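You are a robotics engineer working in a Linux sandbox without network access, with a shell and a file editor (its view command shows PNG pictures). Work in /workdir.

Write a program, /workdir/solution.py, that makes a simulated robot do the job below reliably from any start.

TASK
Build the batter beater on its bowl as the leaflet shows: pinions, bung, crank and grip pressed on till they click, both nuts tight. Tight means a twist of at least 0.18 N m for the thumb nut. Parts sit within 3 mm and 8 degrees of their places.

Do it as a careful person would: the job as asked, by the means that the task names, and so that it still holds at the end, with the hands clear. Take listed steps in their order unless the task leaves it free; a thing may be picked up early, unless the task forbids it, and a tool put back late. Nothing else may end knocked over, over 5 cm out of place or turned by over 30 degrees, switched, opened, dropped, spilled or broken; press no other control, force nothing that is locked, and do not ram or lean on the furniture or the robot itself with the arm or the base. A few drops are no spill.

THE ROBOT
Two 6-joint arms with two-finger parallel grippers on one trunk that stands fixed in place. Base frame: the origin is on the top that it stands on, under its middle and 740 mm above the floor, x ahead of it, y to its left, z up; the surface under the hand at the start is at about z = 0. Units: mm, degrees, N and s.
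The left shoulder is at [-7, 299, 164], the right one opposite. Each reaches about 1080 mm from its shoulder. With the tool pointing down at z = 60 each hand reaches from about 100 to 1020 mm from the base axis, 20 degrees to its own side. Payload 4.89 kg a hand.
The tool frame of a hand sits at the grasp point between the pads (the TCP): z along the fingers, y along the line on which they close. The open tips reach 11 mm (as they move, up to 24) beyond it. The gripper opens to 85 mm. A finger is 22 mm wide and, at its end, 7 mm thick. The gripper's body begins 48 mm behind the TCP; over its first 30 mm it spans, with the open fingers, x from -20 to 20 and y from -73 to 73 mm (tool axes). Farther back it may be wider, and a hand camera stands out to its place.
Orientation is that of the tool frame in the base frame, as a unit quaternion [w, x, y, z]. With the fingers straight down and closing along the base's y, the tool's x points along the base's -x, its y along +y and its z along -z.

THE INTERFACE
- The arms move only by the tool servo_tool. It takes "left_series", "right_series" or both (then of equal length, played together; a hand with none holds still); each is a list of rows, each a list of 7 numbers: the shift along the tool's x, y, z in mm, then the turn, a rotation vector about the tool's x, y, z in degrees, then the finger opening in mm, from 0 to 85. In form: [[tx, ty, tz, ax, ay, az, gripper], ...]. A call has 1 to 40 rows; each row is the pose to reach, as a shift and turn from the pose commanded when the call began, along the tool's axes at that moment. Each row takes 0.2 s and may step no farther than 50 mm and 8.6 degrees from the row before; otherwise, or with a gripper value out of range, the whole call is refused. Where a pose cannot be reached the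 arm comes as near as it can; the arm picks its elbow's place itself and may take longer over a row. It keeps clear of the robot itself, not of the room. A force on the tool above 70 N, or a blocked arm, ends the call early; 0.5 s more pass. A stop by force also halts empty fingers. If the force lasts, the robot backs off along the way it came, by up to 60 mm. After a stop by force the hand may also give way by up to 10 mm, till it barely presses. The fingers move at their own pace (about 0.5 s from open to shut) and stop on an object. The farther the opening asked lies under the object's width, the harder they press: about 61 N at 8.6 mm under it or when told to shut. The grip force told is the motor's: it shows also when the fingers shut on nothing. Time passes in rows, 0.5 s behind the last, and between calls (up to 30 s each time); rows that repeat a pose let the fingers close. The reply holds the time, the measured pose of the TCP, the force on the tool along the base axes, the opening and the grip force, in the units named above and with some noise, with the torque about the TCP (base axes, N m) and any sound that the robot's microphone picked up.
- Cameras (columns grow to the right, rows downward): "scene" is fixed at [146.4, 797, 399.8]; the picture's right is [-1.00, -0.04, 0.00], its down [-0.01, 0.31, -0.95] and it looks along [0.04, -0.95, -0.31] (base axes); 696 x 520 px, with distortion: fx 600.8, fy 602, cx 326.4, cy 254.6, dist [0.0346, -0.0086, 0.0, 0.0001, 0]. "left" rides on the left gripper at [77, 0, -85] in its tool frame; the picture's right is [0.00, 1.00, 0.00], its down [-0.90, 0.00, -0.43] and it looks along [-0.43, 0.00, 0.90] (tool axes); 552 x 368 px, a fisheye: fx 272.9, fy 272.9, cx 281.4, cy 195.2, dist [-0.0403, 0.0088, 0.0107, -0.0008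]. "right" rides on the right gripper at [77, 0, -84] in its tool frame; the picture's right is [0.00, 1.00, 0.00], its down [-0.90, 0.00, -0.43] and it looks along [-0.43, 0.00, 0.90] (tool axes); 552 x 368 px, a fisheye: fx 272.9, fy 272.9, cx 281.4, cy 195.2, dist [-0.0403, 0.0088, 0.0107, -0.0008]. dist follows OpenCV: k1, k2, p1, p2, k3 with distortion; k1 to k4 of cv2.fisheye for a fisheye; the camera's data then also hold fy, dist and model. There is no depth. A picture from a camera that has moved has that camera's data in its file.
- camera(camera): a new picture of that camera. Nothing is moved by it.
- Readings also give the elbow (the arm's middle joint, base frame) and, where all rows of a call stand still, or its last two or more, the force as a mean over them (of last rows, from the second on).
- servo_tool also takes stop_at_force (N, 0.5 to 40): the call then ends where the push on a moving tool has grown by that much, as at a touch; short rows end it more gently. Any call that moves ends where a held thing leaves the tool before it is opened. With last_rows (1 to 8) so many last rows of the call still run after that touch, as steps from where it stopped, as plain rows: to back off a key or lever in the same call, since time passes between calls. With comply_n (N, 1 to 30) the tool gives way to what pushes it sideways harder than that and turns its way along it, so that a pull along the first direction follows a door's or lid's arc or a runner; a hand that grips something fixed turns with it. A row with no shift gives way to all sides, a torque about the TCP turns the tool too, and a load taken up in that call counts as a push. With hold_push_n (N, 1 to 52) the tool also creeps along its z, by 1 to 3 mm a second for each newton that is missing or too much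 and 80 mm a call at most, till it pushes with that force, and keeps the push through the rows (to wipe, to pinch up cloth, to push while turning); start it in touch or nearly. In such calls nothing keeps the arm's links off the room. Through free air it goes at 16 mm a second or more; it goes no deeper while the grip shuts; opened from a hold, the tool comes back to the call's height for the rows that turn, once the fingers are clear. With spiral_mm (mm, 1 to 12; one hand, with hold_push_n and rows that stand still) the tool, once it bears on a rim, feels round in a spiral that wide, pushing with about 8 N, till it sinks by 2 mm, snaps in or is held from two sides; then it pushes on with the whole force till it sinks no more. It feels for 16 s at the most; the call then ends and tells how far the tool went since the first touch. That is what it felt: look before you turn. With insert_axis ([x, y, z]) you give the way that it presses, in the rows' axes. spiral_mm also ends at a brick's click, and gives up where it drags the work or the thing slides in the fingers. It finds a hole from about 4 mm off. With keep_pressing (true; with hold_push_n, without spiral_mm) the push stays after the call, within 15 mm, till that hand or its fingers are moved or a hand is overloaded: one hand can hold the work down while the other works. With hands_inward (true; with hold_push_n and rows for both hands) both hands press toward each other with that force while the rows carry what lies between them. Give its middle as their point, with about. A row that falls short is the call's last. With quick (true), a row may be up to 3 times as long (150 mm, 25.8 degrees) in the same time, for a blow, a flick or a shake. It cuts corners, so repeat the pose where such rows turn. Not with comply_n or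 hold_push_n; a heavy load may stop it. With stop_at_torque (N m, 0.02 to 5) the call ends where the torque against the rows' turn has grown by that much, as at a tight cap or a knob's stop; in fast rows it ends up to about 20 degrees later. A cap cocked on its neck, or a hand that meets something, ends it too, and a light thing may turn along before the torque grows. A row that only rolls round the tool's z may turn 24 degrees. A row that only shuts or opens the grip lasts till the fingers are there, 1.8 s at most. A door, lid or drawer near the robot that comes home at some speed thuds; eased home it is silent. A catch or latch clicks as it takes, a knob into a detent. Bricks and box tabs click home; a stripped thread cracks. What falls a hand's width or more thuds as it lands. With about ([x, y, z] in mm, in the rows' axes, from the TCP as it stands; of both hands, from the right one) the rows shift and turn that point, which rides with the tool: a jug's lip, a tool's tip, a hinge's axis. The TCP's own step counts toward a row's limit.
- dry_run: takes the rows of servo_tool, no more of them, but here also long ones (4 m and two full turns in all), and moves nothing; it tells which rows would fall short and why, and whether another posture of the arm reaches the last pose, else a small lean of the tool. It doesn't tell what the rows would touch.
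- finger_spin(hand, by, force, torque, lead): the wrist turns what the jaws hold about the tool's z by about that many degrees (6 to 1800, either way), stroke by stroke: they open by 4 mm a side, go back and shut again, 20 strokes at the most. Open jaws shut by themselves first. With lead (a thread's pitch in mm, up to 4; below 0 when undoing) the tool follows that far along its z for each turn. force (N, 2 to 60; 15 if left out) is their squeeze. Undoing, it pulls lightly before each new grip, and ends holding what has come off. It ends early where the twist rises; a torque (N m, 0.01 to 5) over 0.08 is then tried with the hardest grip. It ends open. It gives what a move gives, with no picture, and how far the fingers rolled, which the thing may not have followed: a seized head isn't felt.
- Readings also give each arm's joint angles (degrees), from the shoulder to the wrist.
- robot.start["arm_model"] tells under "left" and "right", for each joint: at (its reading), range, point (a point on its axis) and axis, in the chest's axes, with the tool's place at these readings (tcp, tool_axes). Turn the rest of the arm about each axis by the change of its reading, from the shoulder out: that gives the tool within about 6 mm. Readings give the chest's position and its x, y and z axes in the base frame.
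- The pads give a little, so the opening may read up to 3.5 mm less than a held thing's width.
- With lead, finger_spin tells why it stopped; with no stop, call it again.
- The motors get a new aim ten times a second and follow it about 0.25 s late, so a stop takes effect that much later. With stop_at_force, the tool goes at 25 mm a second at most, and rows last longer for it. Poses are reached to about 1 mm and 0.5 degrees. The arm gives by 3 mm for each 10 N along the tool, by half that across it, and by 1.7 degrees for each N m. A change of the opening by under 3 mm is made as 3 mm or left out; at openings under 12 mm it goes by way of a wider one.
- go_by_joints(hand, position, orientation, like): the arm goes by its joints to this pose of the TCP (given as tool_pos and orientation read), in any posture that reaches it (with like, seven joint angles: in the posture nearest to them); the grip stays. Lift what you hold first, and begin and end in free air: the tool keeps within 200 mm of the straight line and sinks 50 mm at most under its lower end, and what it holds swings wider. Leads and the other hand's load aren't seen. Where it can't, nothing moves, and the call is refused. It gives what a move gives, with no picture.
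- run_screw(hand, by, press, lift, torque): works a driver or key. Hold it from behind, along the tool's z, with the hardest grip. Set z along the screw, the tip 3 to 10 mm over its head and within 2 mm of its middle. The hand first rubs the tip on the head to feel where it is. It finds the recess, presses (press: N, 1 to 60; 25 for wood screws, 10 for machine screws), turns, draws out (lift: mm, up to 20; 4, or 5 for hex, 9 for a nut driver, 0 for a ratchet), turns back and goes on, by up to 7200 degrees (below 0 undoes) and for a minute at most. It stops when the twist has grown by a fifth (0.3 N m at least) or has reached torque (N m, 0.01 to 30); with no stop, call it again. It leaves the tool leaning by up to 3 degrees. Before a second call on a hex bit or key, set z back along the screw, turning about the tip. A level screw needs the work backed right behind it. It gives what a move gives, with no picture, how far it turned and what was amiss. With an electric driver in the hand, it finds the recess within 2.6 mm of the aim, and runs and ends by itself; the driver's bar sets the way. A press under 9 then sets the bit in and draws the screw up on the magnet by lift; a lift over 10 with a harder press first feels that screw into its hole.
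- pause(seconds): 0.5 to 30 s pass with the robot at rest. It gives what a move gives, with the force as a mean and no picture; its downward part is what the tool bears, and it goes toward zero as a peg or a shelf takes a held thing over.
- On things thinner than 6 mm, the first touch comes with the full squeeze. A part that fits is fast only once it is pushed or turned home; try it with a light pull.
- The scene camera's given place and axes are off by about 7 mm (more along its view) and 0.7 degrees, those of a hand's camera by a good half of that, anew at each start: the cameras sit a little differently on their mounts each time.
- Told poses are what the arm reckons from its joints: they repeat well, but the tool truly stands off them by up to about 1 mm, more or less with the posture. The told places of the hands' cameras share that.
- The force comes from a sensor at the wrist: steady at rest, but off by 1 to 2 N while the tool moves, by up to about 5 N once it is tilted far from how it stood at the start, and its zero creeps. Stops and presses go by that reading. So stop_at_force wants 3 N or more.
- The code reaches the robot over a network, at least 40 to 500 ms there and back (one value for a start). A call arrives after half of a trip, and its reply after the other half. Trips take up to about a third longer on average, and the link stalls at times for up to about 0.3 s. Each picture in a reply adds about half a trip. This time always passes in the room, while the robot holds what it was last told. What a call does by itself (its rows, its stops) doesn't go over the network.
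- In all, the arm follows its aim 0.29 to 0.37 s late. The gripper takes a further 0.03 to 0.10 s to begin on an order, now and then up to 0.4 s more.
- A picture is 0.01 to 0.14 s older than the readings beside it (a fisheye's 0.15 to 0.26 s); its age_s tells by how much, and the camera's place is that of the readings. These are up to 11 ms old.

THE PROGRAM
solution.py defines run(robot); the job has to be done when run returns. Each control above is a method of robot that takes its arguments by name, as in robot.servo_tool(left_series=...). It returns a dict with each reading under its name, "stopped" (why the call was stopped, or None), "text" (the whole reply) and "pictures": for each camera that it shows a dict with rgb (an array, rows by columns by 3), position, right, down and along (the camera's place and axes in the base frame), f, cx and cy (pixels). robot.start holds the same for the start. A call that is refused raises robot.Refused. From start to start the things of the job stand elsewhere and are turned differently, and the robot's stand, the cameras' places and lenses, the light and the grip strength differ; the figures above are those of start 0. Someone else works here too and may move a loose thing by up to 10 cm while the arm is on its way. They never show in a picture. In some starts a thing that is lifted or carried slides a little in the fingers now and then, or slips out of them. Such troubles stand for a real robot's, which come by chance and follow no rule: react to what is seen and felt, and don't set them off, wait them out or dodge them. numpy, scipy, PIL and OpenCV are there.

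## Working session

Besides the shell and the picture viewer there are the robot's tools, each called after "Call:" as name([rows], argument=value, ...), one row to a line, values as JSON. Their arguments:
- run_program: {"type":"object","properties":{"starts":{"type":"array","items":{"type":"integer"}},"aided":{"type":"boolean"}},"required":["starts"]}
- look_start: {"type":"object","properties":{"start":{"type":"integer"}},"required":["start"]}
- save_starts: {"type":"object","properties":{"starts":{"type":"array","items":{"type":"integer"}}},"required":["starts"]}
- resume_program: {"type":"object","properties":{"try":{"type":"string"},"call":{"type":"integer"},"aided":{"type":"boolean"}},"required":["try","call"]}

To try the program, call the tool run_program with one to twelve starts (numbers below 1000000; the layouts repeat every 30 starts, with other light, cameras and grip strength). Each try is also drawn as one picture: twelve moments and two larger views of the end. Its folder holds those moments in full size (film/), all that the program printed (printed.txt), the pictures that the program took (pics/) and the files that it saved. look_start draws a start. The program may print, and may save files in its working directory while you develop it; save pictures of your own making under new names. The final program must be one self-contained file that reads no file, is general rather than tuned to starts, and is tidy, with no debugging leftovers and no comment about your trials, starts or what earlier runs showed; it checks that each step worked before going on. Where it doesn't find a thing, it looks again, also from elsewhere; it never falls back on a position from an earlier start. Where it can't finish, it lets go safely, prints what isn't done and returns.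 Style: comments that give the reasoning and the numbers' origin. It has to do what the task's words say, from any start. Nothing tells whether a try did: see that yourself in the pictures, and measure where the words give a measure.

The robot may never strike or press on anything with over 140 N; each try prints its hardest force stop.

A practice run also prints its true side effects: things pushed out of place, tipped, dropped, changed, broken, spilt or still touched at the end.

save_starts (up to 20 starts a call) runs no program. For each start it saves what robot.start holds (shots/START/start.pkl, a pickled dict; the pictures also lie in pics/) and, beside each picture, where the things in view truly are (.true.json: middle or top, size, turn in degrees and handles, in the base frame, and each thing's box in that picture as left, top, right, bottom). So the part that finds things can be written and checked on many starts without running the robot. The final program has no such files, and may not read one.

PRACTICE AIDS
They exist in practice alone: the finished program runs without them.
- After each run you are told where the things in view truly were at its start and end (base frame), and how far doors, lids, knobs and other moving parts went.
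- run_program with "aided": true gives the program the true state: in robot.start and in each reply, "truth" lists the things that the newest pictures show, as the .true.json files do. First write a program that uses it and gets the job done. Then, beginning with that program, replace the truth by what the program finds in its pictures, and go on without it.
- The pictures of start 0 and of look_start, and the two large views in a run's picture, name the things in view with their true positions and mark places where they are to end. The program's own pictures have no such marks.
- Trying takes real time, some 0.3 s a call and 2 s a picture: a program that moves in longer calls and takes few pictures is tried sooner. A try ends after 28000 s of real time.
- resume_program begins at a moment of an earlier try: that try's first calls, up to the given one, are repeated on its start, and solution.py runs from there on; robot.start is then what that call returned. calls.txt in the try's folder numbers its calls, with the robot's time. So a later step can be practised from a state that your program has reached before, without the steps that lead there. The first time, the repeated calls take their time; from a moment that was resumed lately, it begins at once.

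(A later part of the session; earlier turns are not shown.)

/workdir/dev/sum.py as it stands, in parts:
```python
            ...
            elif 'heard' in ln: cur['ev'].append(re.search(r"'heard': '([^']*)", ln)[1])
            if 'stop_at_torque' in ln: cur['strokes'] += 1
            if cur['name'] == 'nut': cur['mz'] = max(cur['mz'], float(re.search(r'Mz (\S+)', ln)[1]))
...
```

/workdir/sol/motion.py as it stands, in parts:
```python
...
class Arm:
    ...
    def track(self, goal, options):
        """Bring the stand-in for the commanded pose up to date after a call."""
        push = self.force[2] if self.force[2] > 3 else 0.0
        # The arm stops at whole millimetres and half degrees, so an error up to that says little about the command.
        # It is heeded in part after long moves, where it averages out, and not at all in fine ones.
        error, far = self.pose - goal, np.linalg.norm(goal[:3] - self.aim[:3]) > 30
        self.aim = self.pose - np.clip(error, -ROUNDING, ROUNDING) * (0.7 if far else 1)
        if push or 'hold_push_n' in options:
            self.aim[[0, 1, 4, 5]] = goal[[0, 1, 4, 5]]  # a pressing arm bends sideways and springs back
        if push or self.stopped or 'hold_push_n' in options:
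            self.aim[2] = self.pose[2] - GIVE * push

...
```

Call:
run_program(starts=[16,4,14,9], aided=true)

```text
start 16: the program ran to its end; ended at 1357 s after 835 calls; force stops 0; side effects: none; picture: runs/026_start16/film.png
truly, at the start (base frame, mm): whisking bowl middle [155.0, -20.0, 44.0], turned -75.0 degrees; wire whisk head middle [192.0, 245.0, 64.0], turned -90.0 degrees; wire whisk head middle [192.0, 155.0, 64.0], turned -90.0 degrees; gear deck middle [52.0, 200.0, 39.0], turned -90.0 degrees; beater bush middle [5.0, -164.0, 17.0], turned -90.0 degrees; bridge post middle [121.0, -164.0, 24.0], turned -90.0 degrees; beater bush middle [5.0, -230.0, 17.0], turned -90.0 degrees; bridge post middle [121.0, -230.0, 24.0], turned -90.0 degrees; gear washer middle [121.0, -296.0, 15.0], turned -90.0 degrees; drive gear middle [188.0, -168.0, 38.0], turned -90.0 degrees; gear bridge middle [262.0, 200.0, 15.0], turned 0.0 degrees; small pinion middle [63.0, -164.0, 15.0], turned -90.0 degrees; thumb nut middle [5.0, -296.0, 17.0], turned -90.0 degrees; small pinion middle [63.0, -230.0, 15.0], turned -90.0 degrees; thumb nut middle [63.0, -296.0, 17.0], turned -90.0 degrees; beater crank middle [258.0, -204.0, 22.0], turned -90.0 degrees
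truly, at the end (base frame, mm): whisking bowl middle [172.0, -31.0, 44.0], turned -85.0 degrees; wire whisk head middle [167.0, 3.0, 59.0], turned -79.0 degrees; gear deck middle [171.0, -31.0, 109.0], turned -81.0 degrees; drive gear middle [171.0, -31.0, 130.0], turned -80.0 degrees; gear bridge middle [171.0, -31.0, 124.0], turned -81.0 degrees; small pinion middle [165.0, 3.0, 107.0], turned -82.0 degrees; thumb nut middle [217.0, -24.0, 136.0], turned -102.0 degrees; small pinion middle [176.0, -65.0, 107.0], turned -84.0 degrees; thumb nut middle [126.0, -38.0, 136.0], turned -98.0 degrees; beater crank middle [258.0, -204.0, 22.0], turned -90.0 degrees; crank grip middle [185.0, -238.0, 27.0], turned -90.0 degrees; filler bung middle [137.0, -70.0, 96.0], turned -81.0 degrees; parts board middle [130.0, -230.0, 5.0], turned -90.0 degrees; parts board middle [130.0, 190.0, 11.0], turned -90.0 degrees; batter beater leaflet middle [419.0, -339.0, 133.0], turned -89.0 degrees
[539s #333 p70] Trying again: the pinion did not go on.
[619s #392 p72] Trying again: the pinion did not go on.
[700s #451 p74] Trying again: the pinion did not go on.
[1357s #835 p108] Stopped: a thumb nut did not come tight. Not done: thumb nut, crank, grip

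start 4: the program ran to its end; ended at 1555 s after 833 calls; force stops 0; side effects: none; picture: runs/026_start4/film.png
truly, at the start (base frame, mm): whisking bowl middle [133.0, 44.0, 44.0], turned -93.0 degrees; wire whisk head middle [192.0, 294.0, 64.0], turned -90.0 degrees; gear deck middle [52.0, 250.0, 39.0], turned -90.0 degrees; beater bush middle [5.0, -114.0, 17.0], turned -90.0 degrees; bridge post middle [121.0, -114.0, 24.0], turned -90.0 degrees; beater bush middle [5.0, -180.0, 17.0], turned -90.0 degrees; bridge post middle [121.0, -180.0, 24.0], turned -90.0 degrees; drive gear middle [188.0, -118.0, 38.0], turned -90.0 degrees; gear bridge middle [262.0, 250.0, 15.0], turned 0.0 degrees; thumb nut middle [5.0, -246.0, 17.0], turned -90.0 degrees; small pinion middle [63.0, -180.0, 15.0], turned -90.0 degrees; thumb nut middle [63.0, -246.0, 17.0], turned -90.0 degrees; beater crank middle [258.0, -154.0, 22.0], turned -90.0 degrees; crank grip middle [185.0, -188.0, 27.0], turned -90.0 degrees; filler bung middle [185.0, -248.0, 19.0], turned -90.0 degrees; batter beater leaflet middle [446.0, -244.0, 133.0], turned -88.0 degrees
truly, at the end (base frame, mm): whisking bowl middle [169.0, 41.0, 44.0], turned -103.0 degrees; wire whisk head middle [161.0, 8.0, 59.0], turned -113.0 degrees; gear deck middle [169.0, 42.0, 109.0], turned -103.0 degrees; beater bush middle [162.0, 9.0, 95.0], turned -101.0 degrees; bridge post middle [124.0, 53.0, 106.0], turned 167.0 degrees; drive gear middle [169.0, 42.0, 130.0], turned -94.0 degrees; gear bridge middle [169.0, 42.0, 124.0], turned -103.0 degrees; thumb nut middle [214.0, 32.0, 136.0], turned -121.0 degrees; small pinion middle [162.0, 8.0, 107.0], turned -112.0 degrees;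 thumb nut middle [124.0, 52.0, 136.0], turned -123.0 degrees; beater crank middle [168.0, 18.0, 158.0], turned -92.0 degrees; crank grip middle [106.0, 181.0, 21.0], turned -155.0 degrees; filler bung middle [122.0, 19.0, 96.0], turned -103.0 degrees; parts board middle [130.0, -180.0, 5.0], turned -90.0 degrees; batter beater leaflet middle [446.0, -244.0, 133.0], turned -88.0 degrees
[1374s #727 p113] Trying again: the grip did not go on.
[1491s #802 p115] Trying again: the grip did not go on.
[1519s #815 p118] Trying again: the grip was not seen on its seat.
[1554s #833 p127] Stopped: no grip was found. Not done: grip

start 14: the program ran to its end; ended at 1489 s after 810 calls; force stops 0; side effects: none; picture: runs/026_start14/film.png
truly, at the start (base frame, mm): whisking bowl middle [133.0, -24.0, 44.0], turned -93.0 degrees; wire whisk head middle [192.0, 245.0, 64.0], turned -90.0 degrees; wire whisk head middle [192.0, 155.0, 64.0], turned -90.0 degrees; gear deck middle [52.0, 200.0, 39.0], turned -90.0 degrees; beater bush middle [5.0, -164.0, 17.0], turned -90.0 degrees; bridge post middle [121.0, -164.0, 24.0], turned -90.0 degrees; beater bush middle [5.0, -230.0, 17.0], turned -90.0 degrees; bridge post middle [121.0, -230.0, 24.0], turned -90.0 degrees; gear washer middle [121.0, -296.0, 15.0], turned -90.0 degrees; drive gear middle [188.0, -168.0, 38.0], turned -90.0 degrees; gear bridge middle [262.0, 200.0, 15.0], turned 0.0 degrees; thumb nut middle [5.0, -296.0, 17.0], turned -90.0 degrees; small pinion middle [63.0, -230.0, 15.0], turned -90.0 degrees; thumb nut middle [63.0, -296.0, 17.0], turned -90.0 degrees; beater crank middle [258.0, -204.0, 22.0], turned -90.0 degrees; crank grip middle [185.0, -238.0, 27.0], turned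 -90.0 degrees
truly, at the end (base frame, mm): whisking bowl middle [167.0, -28.0, 44.0], turned -111.0 degrees; wire whisk head middle [179.0, 5.0, 59.0], turned -111.0 degrees; gear deck middle [167.0, -27.0, 109.0], turned -109.0 degrees; beater bush middle [178.0, 5.0, 95.0], turned -19.0 degrees; beater bush middle [156.0, -59.0, 95.0], turned -106.0 degrees; bridge post middle [124.0, -12.0, 106.0], turned 160.0 degrees; drive gear middle [167.0, -27.0, 130.0], turned -108.0 degrees; gear bridge middle [167.0, -27.0, 124.0], turned -109.0 degrees; small pinion middle [178.0, 5.0, 107.0], turned -111.0 degrees; thumb nut middle [210.0, -42.0, 136.0], turned -125.0 degrees; small pinion middle [156.0, -59.0, 107.0], turned -111.0 degrees; thumb nut middle [123.0, -12.0, 136.0], turned -129.0 degrees; beater crank middle [159.0, -51.0, 157.0], turned -108.0 degrees; crank grip middle [151.0, -74.0, 170.0], turned -108.0 degrees; filler bung middle [118.0, -45.0, 96.0], turned -109.0 degrees; parts board middle [130.0, -230.0, 5.0], turned -90.0 degrees
[235s #127 p37] Trying again: the bush was no longer there.
[554s #326 p76] Trying again: the post was no longer there.
[1358s #742 p118] Trying again: the crank did not go on.
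[1488s #810 p127] The batter beater is built.

start 9: the program ran to its end; ended at 1346 s after 878 calls; force stops 0; side effects: none; picture: runs/026_start9/film.png
truly, at the start (base frame, mm): whisking bowl middle [162.0, -9.0, 44.0], turned -93.0 degrees; wire whisk head middle [192.0, 245.0, 64.0], turned -90.0 degrees; wire whisk head middle [192.0, 155.0, 64.0], turned -90.0 degrees; gear deck middle [52.0, 200.0, 39.0], turned -90.0 degrees; bridge post middle [121.0, -164.0, 24.0], turned -90.0 degrees; beater bush middle [5.0, -230.0, 17.0], turned -90.0 degrees; gear washer middle [121.0, -296.0, 15.0], turned -90.0 degrees; drive gear middle [188.0, -168.0, 38.0], turned -90.0 degrees; gear bridge middle [262.0, 200.0, 15.0], turned 0.0 degrees; thumb nut middle [5.0, -296.0, 17.0], turned -90.0 degrees; small pinion middle [63.0, -230.0, 15.0], turned -90.0 degrees; thumb nut middle [63.0, -296.0, 17.0], turned -90.0 degrees; beater crank middle [258.0, -204.0, 22.0], turned -90.0 degrees; crank grip middle [185.0, -238.0, 27.0], turned -90.0 degrees; filler bung middle [185.0, -298.0, 19.0], turned -90.0 degrees; batter beater leaflet middle [433.0, -323.0, 133.0], turned -83.0 degrees
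truly, at the end (base frame, mm): whisking bowl middle [161.0, -20.0, 44.0], turned -106.0 degrees; wire whisk head middle [170.0, 13.0, 59.0], turned -108.0 degrees; wire whisk head middle [152.0, -53.0, 59.0], turned -107.0 degrees; gear deck middle [161.0, -20.0, 109.0], turned -104.0 degrees; bridge post middle [116.0, -9.0, 106.0], turned 167.0 degrees; beater bush middle [169.0, 13.0, 95.0], turned -102.0 degrees; bridge post middle [205.0, -30.0, 106.0], turned 167.0 degrees; gear washer middle [161.0, -20.0, 98.0], turned -136.0 degrees; drive gear middle [161.0, -20.0, 130.0], turned -101.0 degrees; gear bridge middle [161.0, -19.0, 124.0], turned -104.0 degrees; small pinion middle [169.0, 13.0, 107.0], turned -108.0 degrees; thumb nut middle [205.0, -31.0, 136.0], turned -125.0 degrees; small pinion middle [152.0, -53.0, 107.0], turned -107.0 degrees; thumb nut middle [116.0, -9.0, 136.0], turned -124.0 degrees; beater crank middle [250.0, -129.0, 22.0], turned -78.0 degrees; crank grip middle [185.0, -238.0, 27.0], turned -90.0 degrees
[990s #649 p102] Trying again: the crank slipped out.
[1144s #720 p112] Trying again: the crank did not go on.
[1207s #770 p114] Trying again: the crank did not go on.
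[1274s #823 p116] Trying again: the crank did not go on.
[1335s #872 p118] Trying again: the crank did not go on.
[1346s #878 p118] Stopped: the crank could not be put on. Not done: crank, grip
```

```bash
cd /workdir; python dev/sum.py 26
```

```text
026_start14 grip 50 | whisk:1 | whisk:1 | deck:4 | bush:0 !the bush was no longer there. | bush:2 p | bush:2 | bung:1 snap25 | washer:2 | gear:1 | pinion:1 snap25 | pinion:1 snap35 | post:0 !the post was no longer there. | post:2 | post:2 | bridge:1 | nut:1 13x0.27 p | nut:1 13x0.27 p lost | crank:16 lost !the crank did not go on. | crank:1 snap25 | grip:8 snap15
026_start16 grip 47 | whisk:1 | whisk:1 | deck:2 | bush:2 | bush:2 p | bung:2 snap15 | washer:1 | gear:1 | pinion:1 snap25 | pinion:16 !the pinion did not go on. | pinion:18 !the pinion did not go on. | pinion:19 !the pinion did not go on. | pinion:2 snap25 | post:1 | post:8 | bridge:4 | nut:1 13x0.27 p | nut:1 13x0.25 p !Stopped: a thumb nut did not come tight. Not done: thumb nut
026_start4 grip 49 | whisk:1 | whisk:1 | deck:2 | bush:2 p | bush:2 | bung:1 snap45 | washer:1 | gear:1 | pinion:1 snap35 | pinion:1 snap25 | post:2 | post:1 | bridge:1 | nut:1 13x0.32 | nut:1 13x0.34 | crank:1 lost snap35 | grip:16 slid9.2 !the grip did not go on. | grip:26 slid11.2 !the grip did not go on. | grip:1 slid7.4 thud !the grip was not seen on its seat. | grip:0 !Stopped: no grip was found. Not done: grip
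026_start9 grip 63 | whisk:1 | whisk:1 | deck:2 | bush:2 | bush:2 p | bung:2 snap25 | washer:1 | gear:1 | pinion:2 snap25 | pinion:1 snap25 | post:1 | post:2 | bridge:1 | nut:1 13x0.32 p | nut:1 13x0.32 p | crank:0 !the crank slipped out. | crank:16 p lost !the crank did not go on. | crank:16 !the crank did not go on. | crank:16 !the crank did not go on. | crank:17 !the crank did not go on. !Stopped: the crank could not be put on. Not done: crank, gri
```

```bash
cd /workdir; for s in 16 4 14 9; do ls -l --time-style=full-iso runs/026_start$s/{p000.pkl,p060.pkl,log.txt,film.png} | awk '{printf "%s ", substr($7,1,8)}'; echo; done; L=runs/026_start16/log.txt; grep -A200 '==== pinion (0, -34)' $L | head -62 | cut -c1-170 | sed 's/, / /g'
```

```text
00:00:00 04:43:59 03:39:51 03:49:33 
00:00:00 04:44:34 03:39:48 03:50:38 
00:00:00 04:39:28 03:39:51 03:50:07 
00:00:00 04:35:58 03:39:51 03:48:44 
==== pinion (0 -34) t=453 #274
-- take
  dry every row is in reach
* grasp [-89.8  -0. ]
  l 457s #276 [63.3 -230.3 106.9 -89.8 0.2 -0.0] err [0.3 -0.4 0.9 -0.0 0.2 -0.0] F [-0.7 0.5 0.3] Mz 0.01 gap 44.4 0.0 {'opening': 44}  
  pic p066 #277
  l 460s #278 [63.2 -230.3 67.0 -89.8 0.2 0.1] err [-0.2 -0.2 1.0 -0.4 0.2 0.1] F [-0.5 0.0 0.3] Mz 0.0 gap 44.4 0.0 {'stop_at_force': 6}  
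  l 462s #279 [63.0 -230.0 36.2 -89.4 0.2 -0.0] err [-0.4 0.1 0.2 0.1 0.2 -0.0] F [-0.9 -0.3 0.0] Mz 0.01 gap 44.4 0.1 {'stop_at_force': 5}  
  l 464s #280 [63.0 -229.9 36.3 -89.4 0.2 -0.0] err [] F [-0.7 -0.2 0.2] Mz 0.01 gap 44.4 0.1   
  pic p067 #281
  l 465s #282 [63.1 -230.1 37.2 -89.8 0.1 -0.1] err [-0.2 -0.5 -0.1 0.3 0.1 -0.1] F [-0.9 0.0 -0.2] Mz 0.01 gap 44.4 0.2   
  l 467s #283 [63.1 -229.7 37.7 -90.0 0.2 0.0] err [] F [-0.4 0.2 -0.3] Mz -0.01 gap 28.3 45.6 {'opening': 0}  
  l 469s #284 [63.1 -229.4 63.1 -90.0 0.2 0.1] err [-0.2 0.2 0.8] F [-0.3 -0.4 -0.2] Mz -0.02 gap 28.3 45.1   
-- approach
  l 472s #285 [175.6 -52.9 209.7 -76.4 0.2 -0.3] err [-0.2 -0.3 0.2 -0.1 -0.1 -0.2] F [-0.3 -0.7 0.3] Mz 0.01 gap 28.3 45.3   
  pic p068 #286
* held [0.17 -0.06 -24.93 0.16 -0.02 -89.16] like 0.43
* work True [168.23 -19.69 93.33 -0.12 0.02 13.44] like 0.69 [([168.0 -19.0 109.0] -76.0 0)]
* mesh -0.7
* peg [ 0.09 -0.11] [0.25]
  l 475s #287 [176.2 -52.9 154.0 -77.9 0.1 0.1] err [0.0 -0.1 0.7 0.2 -0.2 0.1] F [-0.7 0.1 0.4] Mz 0.01 gap 28.3 45.6   
  l 476s #288 [175.4 -52.8 142.5 -77.9 0.1 0.1] err [-0.8 0.0 0.2 0.2 -0.2 0.1] F [-0.6 -0.3 0.3] Mz 0.0 gap 28.3 45.9 {'stop_at_force': 5}  
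  l 478s #289 [175.4 -52.8 142.6 -77.9 0.1 0.1] err [] F [-0.7 0.0 0.1] Mz 0.01 gap 28.3 45.5   
  pic p069 #290
* held [0.17 -0.32 -25.08 0.17 -0.02 -89.67] like 0.54
* work True [168.12 -19.57 93.88 -0.04 0.05 13.42] like 0.68 [([168.0 -19.0 109.0] -76.0 0)]
-- insert
  l 480s #291 [175.6 -52.7 141.5 -77.9 0.1 0.1] err [-0.3 0.2 0.5 -0.3 -0.1 0.1] F [-0.7 -0.2 0.0] Mz 0.01 gap 28.3 45.8 {'stop_at_force': 5}  
  l 481s #292 [175.5 -52.5 141.5 -77.4 0.7 0.4] err [-0.4 0.4 0.5 0.2 -0.1 0.1] F [-0.8 0.2 0.6] Mz 0.0 gap 28.3 45.6   
  lined [  0.09 -34.11] miss [-0.08  0.21] z 22.0
  l 484s #293 [175.7 -52.6 131.2 -77.4 0.7 0.4] err [-0.2 0.3 7.2] F [-0.4 0.1 1.5] Mz 0.02 gap 28.3 46.0 {'stop_at_force': 4} {'stopped in row 8': 'force'} STOP
  l 485s #294 [175.7 -52.7 133.2 -79.4 0.2 -0.0] err [0.2 -0.1 -0.0 -0.1 -0.0 0.1] F [-0.7 0.1 -0.2] Mz 0.01 gap 28.3 45.5 {'stop_at_force': 5}  
  lined [ -0.22 -33.82] miss [ 0.2  -0.08] z 14.2
  l 486s #295 [175.6 -53.1 131.0 -79.4 0.2 -0.0] err [0.1 -0.5 6.5] F [-0.7 -0.3 1.2] Mz 0.0 gap 28.3 45.5 {'stop_at_force': 4} {'stopped in row 4': 'force'} STO
  l 487s #296 [175.7 -53.0 133.1 -75.3 0.2 -0.0] err [-0.4 0.4 0.1 -0.2 -0.0 0.0] F [-0.6 0.4 0.0] Mz 0.0 gap 28.3 45.8 {'stop_at_force': 5}  
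  l 489s #297 [175.5 -53.1 132.9 -75.3 1.3 0.6] err [-0.6 0.3 -0.1 -0.2 -0.1 0.1] F [-0.7 1.2 -0.1] Mz 0.01 gap 28.3 45.1   
  lined [  0.14 -34.7 ] miss [-0.19 -0.02] z 14.0
  l 490s #298 [175.6 -53.3 131.2 -75.3 1.4 0.6] err [-0.5 0.1 6.6] F [-0.4 0.1 0.7] Mz 0.0 gap 28.3 45.7 {'stop_at_force': 4} {'stopped in row 4': 'force'} STOP
  l 492s #299 [175.9 -52.4 133.0 -80.5 0.2 -0.0] err [-0.3 -0.2 -0.2 0.2 -0.0 0.1] F [-0.3 -0.3 -0.1] Mz -0.01 gap 28.3 45.4 {'stop_at_force': 5}  
  l 493s #300 [175.9 -52.5 132.9 -80.6 -0.1 0.7] err [-0.3 -0.3 -0.3 0.1 0.0 0.1] F [-0.6 0.0 -0.1] Mz -0.01 gap 28.3 45.3   
  lined [  0.53 -33.53] miss [-0.   -0.13] z 14.2
  l 494s #301 [176.0 -53.0 131.1 -80.6 -0.0 0.6] err [-0.2 -0.8 6.3] F [-0.9 -0.7 1.4] Mz 0.0 gap 28.3 46.0 {'stop_at_force': 4} {'stopped in row 4': 'force'} ST
  l 495s #302 [174.8 -52.7 133.4 -74.1 0.3 -0.0] err [-0.3 0.5 0.3 0.0 0.1 0.0] F [-0.5 0.0 0.1] Mz 0.0 gap 28.3 45.4 {'stop_at_force': 5}  
  l 496s #303 [174.8 -53.1 133.2 -74.1 1.4 0.0] err [-0.3 0.1 0.1 0.0 -0.0 -0.2] F [-0.5 0.6 -0.2] Mz -0.01 gap 28.3 45.4   
  lined [ -0.74 -34.25] miss [-0.2  -0.34] z 14.1
  l 498s #304 [175.2 -53.0 131.2 -74.1 1.4 0.0] err [0.1 0.2 6.8] F [-0.3 0.2 0.9] Mz 0.0 gap 28.3 46.0 {'stop_at_force': 4} {'stopped in row 4': 'force'} STOP
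  l 499s #305 [177.0 -53.4 133.1 -81.6 0.1 -0.1] err [0.2 -0.3 -0.1 0.0 -0.1 -0.0] F [-1.1 -0.4 0.1] Mz 0.01 gap 28.3 45.0 {'stop_at_force': 5}  
  l 500s #306 [177.1 -53.4 133.0 -81.5 -0.4 -0.5] err [0.3 -0.3 -0.2 0.1 -0.0 0.1] F [-1.4 -0.1 0.1] Mz 0.01 gap 28.3 45.3   
  lined [  0.88 -34.61] miss [ 0.13 -0.07] z 14.2
  l 502s #307 [176.6 -53.6 130.9 -81.5 -0.5 -0.4] err [-0.2 -0.5 6.2] F [-1.4 -0.3 1.5] Mz 0.0 gap 28.3 45.5 {'stop_at_force': 4} {'stopped in row 4': 'force'} S
  l 503s #308 [175.7 -52.4 132.7 -73.4 0.2 -0.3] err [0.3 -0.4 -0.2 -0.1 0.0 -0.2] F [-0.7 -0.3 0.6] Mz 0.0 gap 28.3 45.9 {'stop_at_force': 5}  
  l 505s #309 [175.4 -51.7 132.7 -73.4 -0.8 -0.3] err [0.0 0.3 -0.2 -0.1 0.2 -0.0] F [-0.4 -0.5 -0.2] Mz -0.01 gap 28.3 45.5   
  lined [ -0.18 -33.11] miss [-0.06  0.69] z 13.9
  l 506s #310 [175.4 -52.1 130.9 -73.4 -0.9 -0.4] err [0.0 -0.1 6.2] F [-0.2 -0.2 1.0] Mz -0.01 gap 28.3 45.5 {'stop_at_force': 4} {'stopped in row 4': 'force'} 
  l 508s #311 [175.4 -53.9 133.1 -82.3 0.3 -0.0] err [-0.2 0.0 0.2 0.0 0.1 0.0] F [0.1 1.3 0.0] Mz 0.0 gap 28.3 46.1 {'stop_at_force': 5}  
  lined [ -0.42 -35.09] miss [-0.17  0.01] z 13.9
  l 509s #312 [175.4 -53.7 130.8 -82.2 0.2 -0.1] err [-0.2 0.2 6.5] F [0.0 0.1 1.2] Mz 0.0 gap 28.3 45.7 {'stop_at_force': 4} {'stopped in row 4': 'force'} STOP
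  l 511s #313 [177.2 -52.2 133.1 -72.5 0.3 -0.2] err [0.3 0.0 0.3 0.1 0.1 -0.1] F [-1.3 -0.4 0.0] Mz 0.0 gap 28.3 46.1 {'stop_at_force': 5}  
  lined [  1.21 -33.7 ] miss [ 0.26 -0.09] z 13.8
  l 512s #314 [177.2 -52.7 131.1 -72.5 0.3 -0.2] err [0.3 -0.5 6.9] F [-1.2 0.4 1.5] Mz 0.02 gap 28.3 45.5 {'stop_at_force': 4} {'stopped in row 4': 'force'} STO
  l 514s #315 [175.0 -52.6 132.9 -82.8 0.2 -0.1] err [0.4 0.0 -0.2 0.1 0.0 -0.0] F [0.0 0.2 0.4] Mz 0.0 gap 28.3 45.4 {'stop_at_force': 5}  
  l 515s #316 [175.0 -52.5 132.7 -82.8 0.2 -0.6] err [0.4 0.1 -0.4 0.1 0.1 0.3] F [-0.4 0.1 0.1] Mz 0.0 gap 28.3 45.6   
```

```bash
cd /workdir && L=runs/026_start16/log.txt; awk '/^-- tighten/{n++} n>=1' $L | grep 'torque\|push_n.: 26\|^\*\|^--\|^===' | cut -c1-175 | sed "s/, / /g; s/'hold_push_n'/P/; s/'stop_at_torque'/T/; s/err \[[^]]*\]//" | head -80
```

```text
-- tighten
  l 963s #611 [213.7 -15.2 161.5 -222.1 0.1 0.0]  F [-1.1 0.8 6.2] Mz 0.02 gap 25.5 46.3 {P: 6 T: 0.1}  
  l 974s #617 [214.1 -15.7 161.4 -221.8 0.1 -0.2]  F [-1.2 0.8 5.4] Mz 0.03 gap 25.9 45.6 {P: 6 T: 0.1}  
  l 986s #623 [214.0 -15.6 160.6 -221.8 0.1 -0.1]  F [-2.0 2.7 13.1] Mz 0.02 gap 24.8 45.9 {P: 14 T: 0.1}  
  l 997s #629 [214.3 -15.9 160.1 -221.8 0.1 0.1]  F [0.9 2.1 12.9] Mz 0.01 gap 25.9 45.5 {P: 14 T: 0.1}  
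  l 1008s #635 [214.0 -15.8 159.8 -221.8 0.1 -0.2]  F [-1.8 2.7 13.3] Mz 0.02 gap 25.5 46.2 {P: 14 T: 0.1}  
  l 1019s #641 [214.2 -16.1 159.1 -221.9 0.1 0.0]  F [-2.2 3.2 16.0] Mz 0.03 gap 25.2 46.0 {P: 14 T: 0.1}  
  l 1032s #647 [214.6 -16.1 159.0 -221.8 -0.1 -0.0]  F [0.7 1.6 12.9] Mz 0.01 gap 25.9 46.0 {P: 14 T: 0.1}  
  l 1042s #653 [214.3 -15.1 158.6 -221.7 -0.0 0.1]  F [-2.4 3.0 15.6] Mz 0.01 gap 25.2 45.8 {P: 14 T: 0.1}  
  l 1054s #659 [214.9 -15.2 159.1 -221.8 -0.1 0.1]  F [1.1 1.9 12.6] Mz 0.01 gap 25.5 45.6 {P: 14 T: 0.1}  
  l 1065s #665 [213.9 -15.4 158.5 -221.9 0.1 0.0]  F [-2.2 2.4 13.1] Mz 0.01 gap 25.9 45.5 {P: 14 T: 0.1}  
  l 1077s #671 [214.5 -15.7 157.9 -221.9 -0.0 -0.3]  F [-1.6 2.2 13.1] Mz 0.01 gap 24.8 45.4 {P: 14 T: 0.1}  
  l 1088s #677 [214.2 -15.6 157.5 -222.1 -0.1 -0.0]  F [-1.9 2.5 12.5] Mz 0.01 gap 25.5 45.7 {P: 14 T: 0.1}  
  l 1099s #683 [214.4 -15.7 156.7 -211.2 -0.2 -0.1]  F [0.0 0.2 0.3] Mz -0.15 gap 25.9 45.9 {P: 14 T: 0.1} {'stop
  l 1109s #689 [214.8 -15.6 156.7 -54.9 0.2 -0.2]  F [-3.5 5.7 25.0] Mz -0.05 gap 25.5 45.8 {P: 26}  
  l 1110s #690 [215.1 -15.8 156.8 -57.4 0.3 -0.1]  F [-1.0 5.3 25.1] Mz 0.2 gap 25.5 46.3 {P: 26}  
  l 1112s #691 [215.2 -16.1 156.7 -60.2 0.6 -0.1]  F [-2.1 5.8 27.6] Mz 0.19 gap 25.5 45.8 {P: 26}  
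  l 1114s #692 [215.8 -16.5 156.6 -63.4 0.6 -0.1]  F [-2.0 2.0 25.0] Mz 0.19 gap 25.5 45.3 {P: 26}  
  l 1116s #693 [216.0 -16.7 156.5 -66.3 0.4 0.1]  F [-0.9 2.3 24.8] Mz 0.24 gap 25.5 45.9 {P: 26}  
  l 1118s #694 [216.0 -16.8 156.4 -69.2 0.6 0.1]  F [0.8 2.7 26.8] Mz 0.24 gap 25.5 46.2 {P: 26}  
  l 1119s #695 [215.9 -16.9 156.2 -72.0 0.8 0.3]  F [1.2 1.4 23.9] Mz 0.25 gap 25.9 45.5 {P: 26}  
  l 1121s #696 [215.9 -17.1 155.8 -75.2 0.8 0.1]  F [0.9 2.3 26.9] Mz 0.27 gap 25.9 46.1 {P: 26}  
==== thumb nut (-46 0) t=1124 #698
-- take
* grasp [-90.  10.]
-- approach
* held [-0.44 0.1 -26.36 9.9 -0.04 -90.0] like 0.79
* work True [169.64 -26.35 94.1 -0.04 0.05 13.46] like 0.70 [([170.0 -27.0 109.0] -76.0 0)]
* held [-0.5 -0.04 -26.07 9.9 -0.04 -90.0] like 0.77
* work True [169.97 -26.7 93.94 -0.15 0.01 13.54] like 0.68 [([170.0 -27.0 109.0] -76.0 0)]
-- insert
* inserted thumb nut height 41.4 seat 41.5
* work True [170.12 -26.83 93.85 0.05 -0.02 13.67] like 0.68 [([170.0 -27.0 109.0] -76.0 0)]
* seat thumb nut [-45.94 0.29 42.83 -0.0 0.0 -0.0] like 0.77 [([215.0 -16.0 136.0] -97.0 0) ([125.0 -38.0 142.0] -77.0 0)]
-- tighten
  l 1181s #740 [125.4 -37.2 162.3 -222.1 0.1 -0.2]  F [-0.1 0.8 5.6] Mz 0.01 gap 25.9 45.9 {P: 6 T: 0.1}  
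  l 1192s #746 [125.9 -37.6 161.9 -221.9 0.3 -0.0]  F [-1.4 0.7 5.8] Mz 0.02 gap 25.5 45.8 {P: 6 T: 0.1}  
  l 1202s #752 [125.4 -37.4 161.5 -221.7 -0.1 0.1]  F [-1.8 3.7 15.2] Mz 0.01 gap 25.2 45.3 {P: 14 T: 0.1}  
  l 1216s #758 [125.7 -38.2 162.2 -221.9 -0.0 0.0]  F [-1.5 3.5 15.8] Mz 0.0 gap 25.9 45.8 {P: 14 T: 0.1}  
  l 1226s #764 [125.5 -37.3 162.9 -222.1 -0.2 0.2]  F [-1.6 3.4 12.4] Mz 0.0 gap 25.2 45.4 {P: 14 T: 0.1}  
  l 1237s #770 [126.0 -38.0 162.2 -222.1 0.1 0.0]  F [-2.7 3.8 15.8] Mz 0.02 gap 25.5 46.4 {P: 14 T: 0.1}  
  l 1250s #776 [125.3 -37.6 162.5 -221.9 -0.1 0.1]  F [-1.9 3.4 15.3] Mz 0.02 gap 25.9 45.6 {P: 14 T: 0.1}  
  l 1263s #782 [125.7 -38.1 162.8 -221.9 -0.1 0.1]  F [-2.4 1.3 14.8] Mz 0.02 gap 24.8 45.9 {P: 14 T: 0.1}  
  l 1274s #788 [125.3 -37.8 163.0 -221.9 -0.0 0.1]  F [-1.3 4.2 13.8] Mz 0.02 gap 25.5 45.8 {P: 14 T: 0.1}  
  l 1284s #794 [125.4 -38.2 162.5 -221.9 -0.0 0.1]  F [-2.5 -1.5 11.7] Mz 0.01 gap 25.5 45.9 {P: 14 T: 0.1}  
  l 1295s #800 [125.3 -37.9 161.7 -221.8 0.1 0.1]  F [-1.7 3.1 15.5] Mz 0.01 gap 24.8 45.5 {P: 14 T: 0.1}  
  l 1308s #806 [125.6 -38.1 162.0 -221.9 -0.1 0.2]  F [-2.1 -0.1 14.6] Mz 0.0 gap 25.9 46.1 {P: 14 T: 0.1}  
  l 1319s #812 [126.0 -38.4 162.0 -214.2 -0.1 -0.0]  F [-0.3 -0.3 1.8] Mz -0.16 gap 25.2 45.6 {P: 14 T: 0.1} {'sto
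  l 1328s #818 [125.6 -38.5 162.4 -54.9 0.3 0.3]  F [-3.2 4.8 25.5] Mz 0.03 gap 25.9 45.8 {P: 26}  
  l 1330s #819 [125.9 -38.7 162.3 -57.2 0.2 0.1]  F [-2.9 5.7 25.8] Mz 0.16 gap 25.9 45.7 {P: 26}  
  l 1332s #820 [126.0 -38.8 162.3 -60.3 0.4 -0.0]  F [-3.1 5.9 27.7] Mz 0.18 gap 25.9 46.1 {P: 26}  
  l 1334s #821 [126.2 -38.7 162.3 -63.0 0.6 -0.1]  F [-3.3 2.5 24.6] Mz 0.23 gap 25.9 45.9 {P: 26}  
  l 1335s #822 [126.1 -38.7 162.2 -66.1 0.5 0.2]  F [-1.3 3.1 26.4] Mz 0.16 gap 25.9 46.0 {P: 26}  
  l 1337s #823 [127.0 -38.8 162.0 -69.1 0.5 0.1]  F [-0.6 2.6 26.6] Mz 0.2 gap 25.9 45.9 {P: 26}  
  l 1339s #824 [127.2 -39.1 161.8 -72.2 0.6 0.3]  F [2.0 2.4 26.1] Mz 0.25 gap 25.9 45.7 {P: 26}  
  l 1341s #825 [127.2 -39.4 161.3 -75.2 0.3 0.2]  F [3.2 0.6 25.2] Mz 0.11 gap 25.9 45.8 {P: 26}  
  l 1342s #826 [127.3 -39.6 160.8 -78.2 0.4 0.3]  F [3.7 0.9 24.2] Mz 0.09 gap 25.9 45.2 {P: 26}  
  l 1344s #827 [127.3 -39.7 160.3 -81.7 0.6 0.4]  F [0.3 -1.1 24.0] Mz 0.1 gap 25.9 45.6 {P: 26}  
  l 1346s #828 [127.1 -39.7 159.6 -84.3 0.3 0.3]  F [-0.8 2.6 27.5] Mz 0.1 gap 25.5 46.1 {P: 26}  
  l 1348s #829 [127.1 -39.8 159.0 -87.5 0.7 0.3]  F [-0.8 2.7 23.8] Mz -0.02 gap 25.5 45.8 {P: 26}  
  l 1349s #830 [126.8 -40.0 158.3 -91.0 0.6 0.5]  F [2.1 -1.9 22.4] Mz -0.2 gap 25.2 45.6 {P: 26}  
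  l 1351s #831 [126.9 -39.7 157.5 -93.8 0.6 0.5]  F [0.6 -3.6 20.9] Mz -0.06 gap 24.8 45.6 {P: 26}  
  l 1353s #832 [126.9 -39.7 156.6 -96.3 0.6 0.5]  F [-1.5 -0.8 22.9] Mz 0.11 gap 24.8 45.1 {P: 26}  
  l 1354s #833 [127.1 -40.1 156.1 -99.4 0.5 0.8]  F [2.3 -1.9 24.0] Mz 0.11 gap 24.8 46.0 {P: 26}  
```

```bash
cd /workdir && wc -l sol/*.py dev/*.py && cat sol/head.py sol/motion.py
```

```text
    54 sol/head.py
   102 sol/motion.py
   138 sol/shapes.py
   563 sol/task.py
   224 sol/vision.py
    25 dev/a1.py
    22 dev/a2.py
    11 dev/a3.py
    55 dev/aid.py
    75 dev/base.py
    77 dev/base2.py
    17 dev/e1.py
    32 dev/e2.py
    54 dev/e3.py
    36 dev/e4.py
    30 dev/g1.py
    29 dev/g2.py
    26 dev/g3.py
    51 dev/geo.py
    78 dev/log.py
     6 dev/m.py
    47 dev/meas.py
    14 dev/r.py
    30 dev/s1.py
     7 dev/show.py
    31 dev/sum.py
    47 dev/t.py
    14 dev/t1.py
    13 dev/t2.py
    27 dev/t3.py
    12 dev/t4.py
     9 dev/t5.py
    49 dev/t6.py
    22 dev/t7.py
    22 dev/t8.py
     9 dev/t9.py
     8 dev/v1.py
    35 dev/vis.py
    10 dev/x1.py
  2111 total
"""Build the batter beater on its bowl, in the leaflet's order."""
import math
from dataclasses import dataclass, field, replace

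import cv2
import numpy as np
from scipy import fft
from scipy.spatial.transform import Rotation


class Trouble(Exception):
    """A step could not be done."""


# ---------------------------------------------------------------- geometry

def rigid(x=0.0, y=0.0, z=0.0, yaw=0.0):
    """4 x 4 pose of an upright thing."""
    c, s = math.cos(math.radians(yaw)), math.sin(math.radians(yaw))
    return np.array([[c, -s, 0, x], [s, c, 0, y], [0, 0, 1, z], [0, 0, 0, 1.0]])


def twist(six):
    """4 x 4 pose from a shift (mm) and a rotation vector (degrees)."""
    pose = np.eye(4)
    pose[:3, :3] = cv2.Rodrigues(np.radians(np.asarray(six[3:], float)))[0]
    pose[:3, 3] = six[:3]
    return pose


def apply(pose, points):
    return np.asarray(points, float) @ pose[:3, :3].T + pose[:3, 3]


def yaw_of(pose):
    return math.degrees(math.atan2(pose[1, 0], pose[0, 0]))


def tilt_of(pose):
    return math.degrees(math.acos(np.clip(pose[2, 2], -1, 1)))


def wrap(angle, period=360.0):
    """The angle brought to within half a period of zero."""
    return (angle + period / 2) % period - period / 2


def heading(yaw):
    return np.array([math.cos(math.radians(yaw)), math.sin(math.radians(yaw))])


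def apart(a, b):
    """Level distance between two poses."""
    return float(np.hypot(*(a[:2, 3] - b[:2, 3])))


# ---------------------------------------------------------------- the arms

FINGERS_DOWN = np.diag([-1.0, 1.0, -1.0])
ROUNDING = np.array([0.8, 0.8, 0.8, 0.4, 0.4, 0.4])
GIVE = 0.39  # mm that the command runs ahead of the tool for each N of push along it


def tool_frame(pose):
    """4 x 4 frame of [x, y, z, yaw, pitch, roll]; at zero angles the fingers point down, the camera is to -x."""
    frame = np.eye(4)
    frame[:3, :3] = Rotation.from_euler('ZYX', [pose[3], -pose[4], pose[5]], degrees=True).as_matrix() @ FINGERS_DOWN
    frame[:3, 3] = pose[:3]
    return frame


def tool_pose(frame, near_yaw):
    """The reverse of tool_frame, with the yaw counted on from near_yaw."""
    yaw, pitch, roll = Rotation.from_matrix(frame[:3, :3] @ FINGERS_DOWN).as_euler('ZYX', degrees=True)
    return np.array([*frame[:3, 3], near_yaw + wrap(yaw - near_yaw), -pitch, roll])


class Arm:
    """Moves one hand through poses given in the base frame.

    servo_tool's rows count from the commanded pose, which is never told. `aim` stands in for it: it is reckoned on
    from the rows, and drawn toward the readings.
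    """

    def __init__(self, robot, hand, yaw=0.0):
        self.robot, self.hand = robot, hand
        self.sounds = []
        self.opening = 85.0
        self.read(robot.start, yaw)
        self.aim = self.pose.copy()

    def read(self, reply, near_yaw):
        w, x, y, z = reply[self.hand + '_orientation']
        self.frame = np.eye(4)
        self.frame[:3, :3] = Rotation.from_quat([x, y, z, w]).as_matrix()
        self.frame[:3, 3] = reply[self.hand + '_tool_pos']
        self.pose = tool_pose(self.frame, near_yaw)
        self.gap = reply[self.hand + '_finger_gap']
        self.force = np.array(reply[self.hand + '_force'])
        self.moment = np.array(reply[self.hand + '_moment'])
        self.stopped = reply['stopped']
        self.short = any('out of reach' in key for key in reply)
        if 'heard' in reply:
            self.sounds.append(reply['heard'])

    def path(self, way, step, turn):
        """Poses at most step mm and turn degrees apart; a short waypoint keeps the remaining values."""
        poses, a = [], self.aim
        for point in way:
            b = np.r_[point, a[len(point):]].astype(float)
            count = max(1, math.ceil(np.linalg.norm(b[:3] - a[:3]) / step), math.ceil(np.linalg.norm(b[3:] - a[3:]) / turn))
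            poses += [a + (b - a) * (i + 1) / count for i in range(count)]
            a = b
        return poses

    def rows(self, poses):
        back = np.linalg.inv(tool_frame(self.aim))
        steps = [back @ tool_frame(pose) for pose in poses]
        return {self.hand + '_series': [
            [*map(float, s[:3, 3]), *map(float, Rotation.from_matrix(s[:3, :3]).as_rotvec(degrees=True)), float(self.opening)]
            for s in steps]}

    def reaches(self, *way):
        return self.robot.dry_run(**self.rows(self.path(way, 80, 30)))['text'].startswith('every row')

    def move(self, *way, opening=None, step=40.0, turn=8.0, rest=0, **options):
        """Go through the waypoints, then rest for so many rows. True if nothing stopped the hand."""
        if opening is not None:
            self.opening = float(np.clip(opening, 0, 85))
        poses = self.path(way or [self.aim], step, turn)
        poses += [poses[-1]] * rest
        while poses:
            # One call holds 40 rows, and its rotation vectors have to stay under half a turn.
            count = min(40, next((i for i, pose in enumerate(poses) if abs(pose[3] - self.aim[3]) > 170), 40))
            now, poses = poses[:count], poses[count:]
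            reply = self.robot.servo_tool(**self.rows(now), **options)
            self.read(reply, (self.aim[3] + now[-1][3]) / 2)
            self.track(now[-1], options)
            if self.stopped or self.short:
                return False
        return True

    def track(self, goal, options):
        """Bring the stand-in for the commanded pose up to date after a call."""
        push = self.force[2] if self.force[2] > 3 else 0.0
        # The arm stops at whole millimetres and half degrees, so an error up to that says little about the command.
        # It is heeded in part after long moves, where it averages out, and not at all in fine ones.
        error, far = self.pose - goal, np.linalg.norm(goal[:3] - self.aim[:3]) > 30
        self.aim = self.pose - np.clip(error, -ROUNDING, ROUNDING) * (0.7 if far else 1)
        if push or 'hold_push_n' in options:
            self.aim[[0, 1, 4, 5]] = goal[[0, 1, 4, 5]]  # a pressing arm bends sideways and springs back
        if push or self.stopped or 'hold_push_n' in options:
            self.aim[2] = self.pose[2] - GIVE * push

    def to_height(self, z, **options):
        return self.move([*self.aim[:2], z], **options)
```

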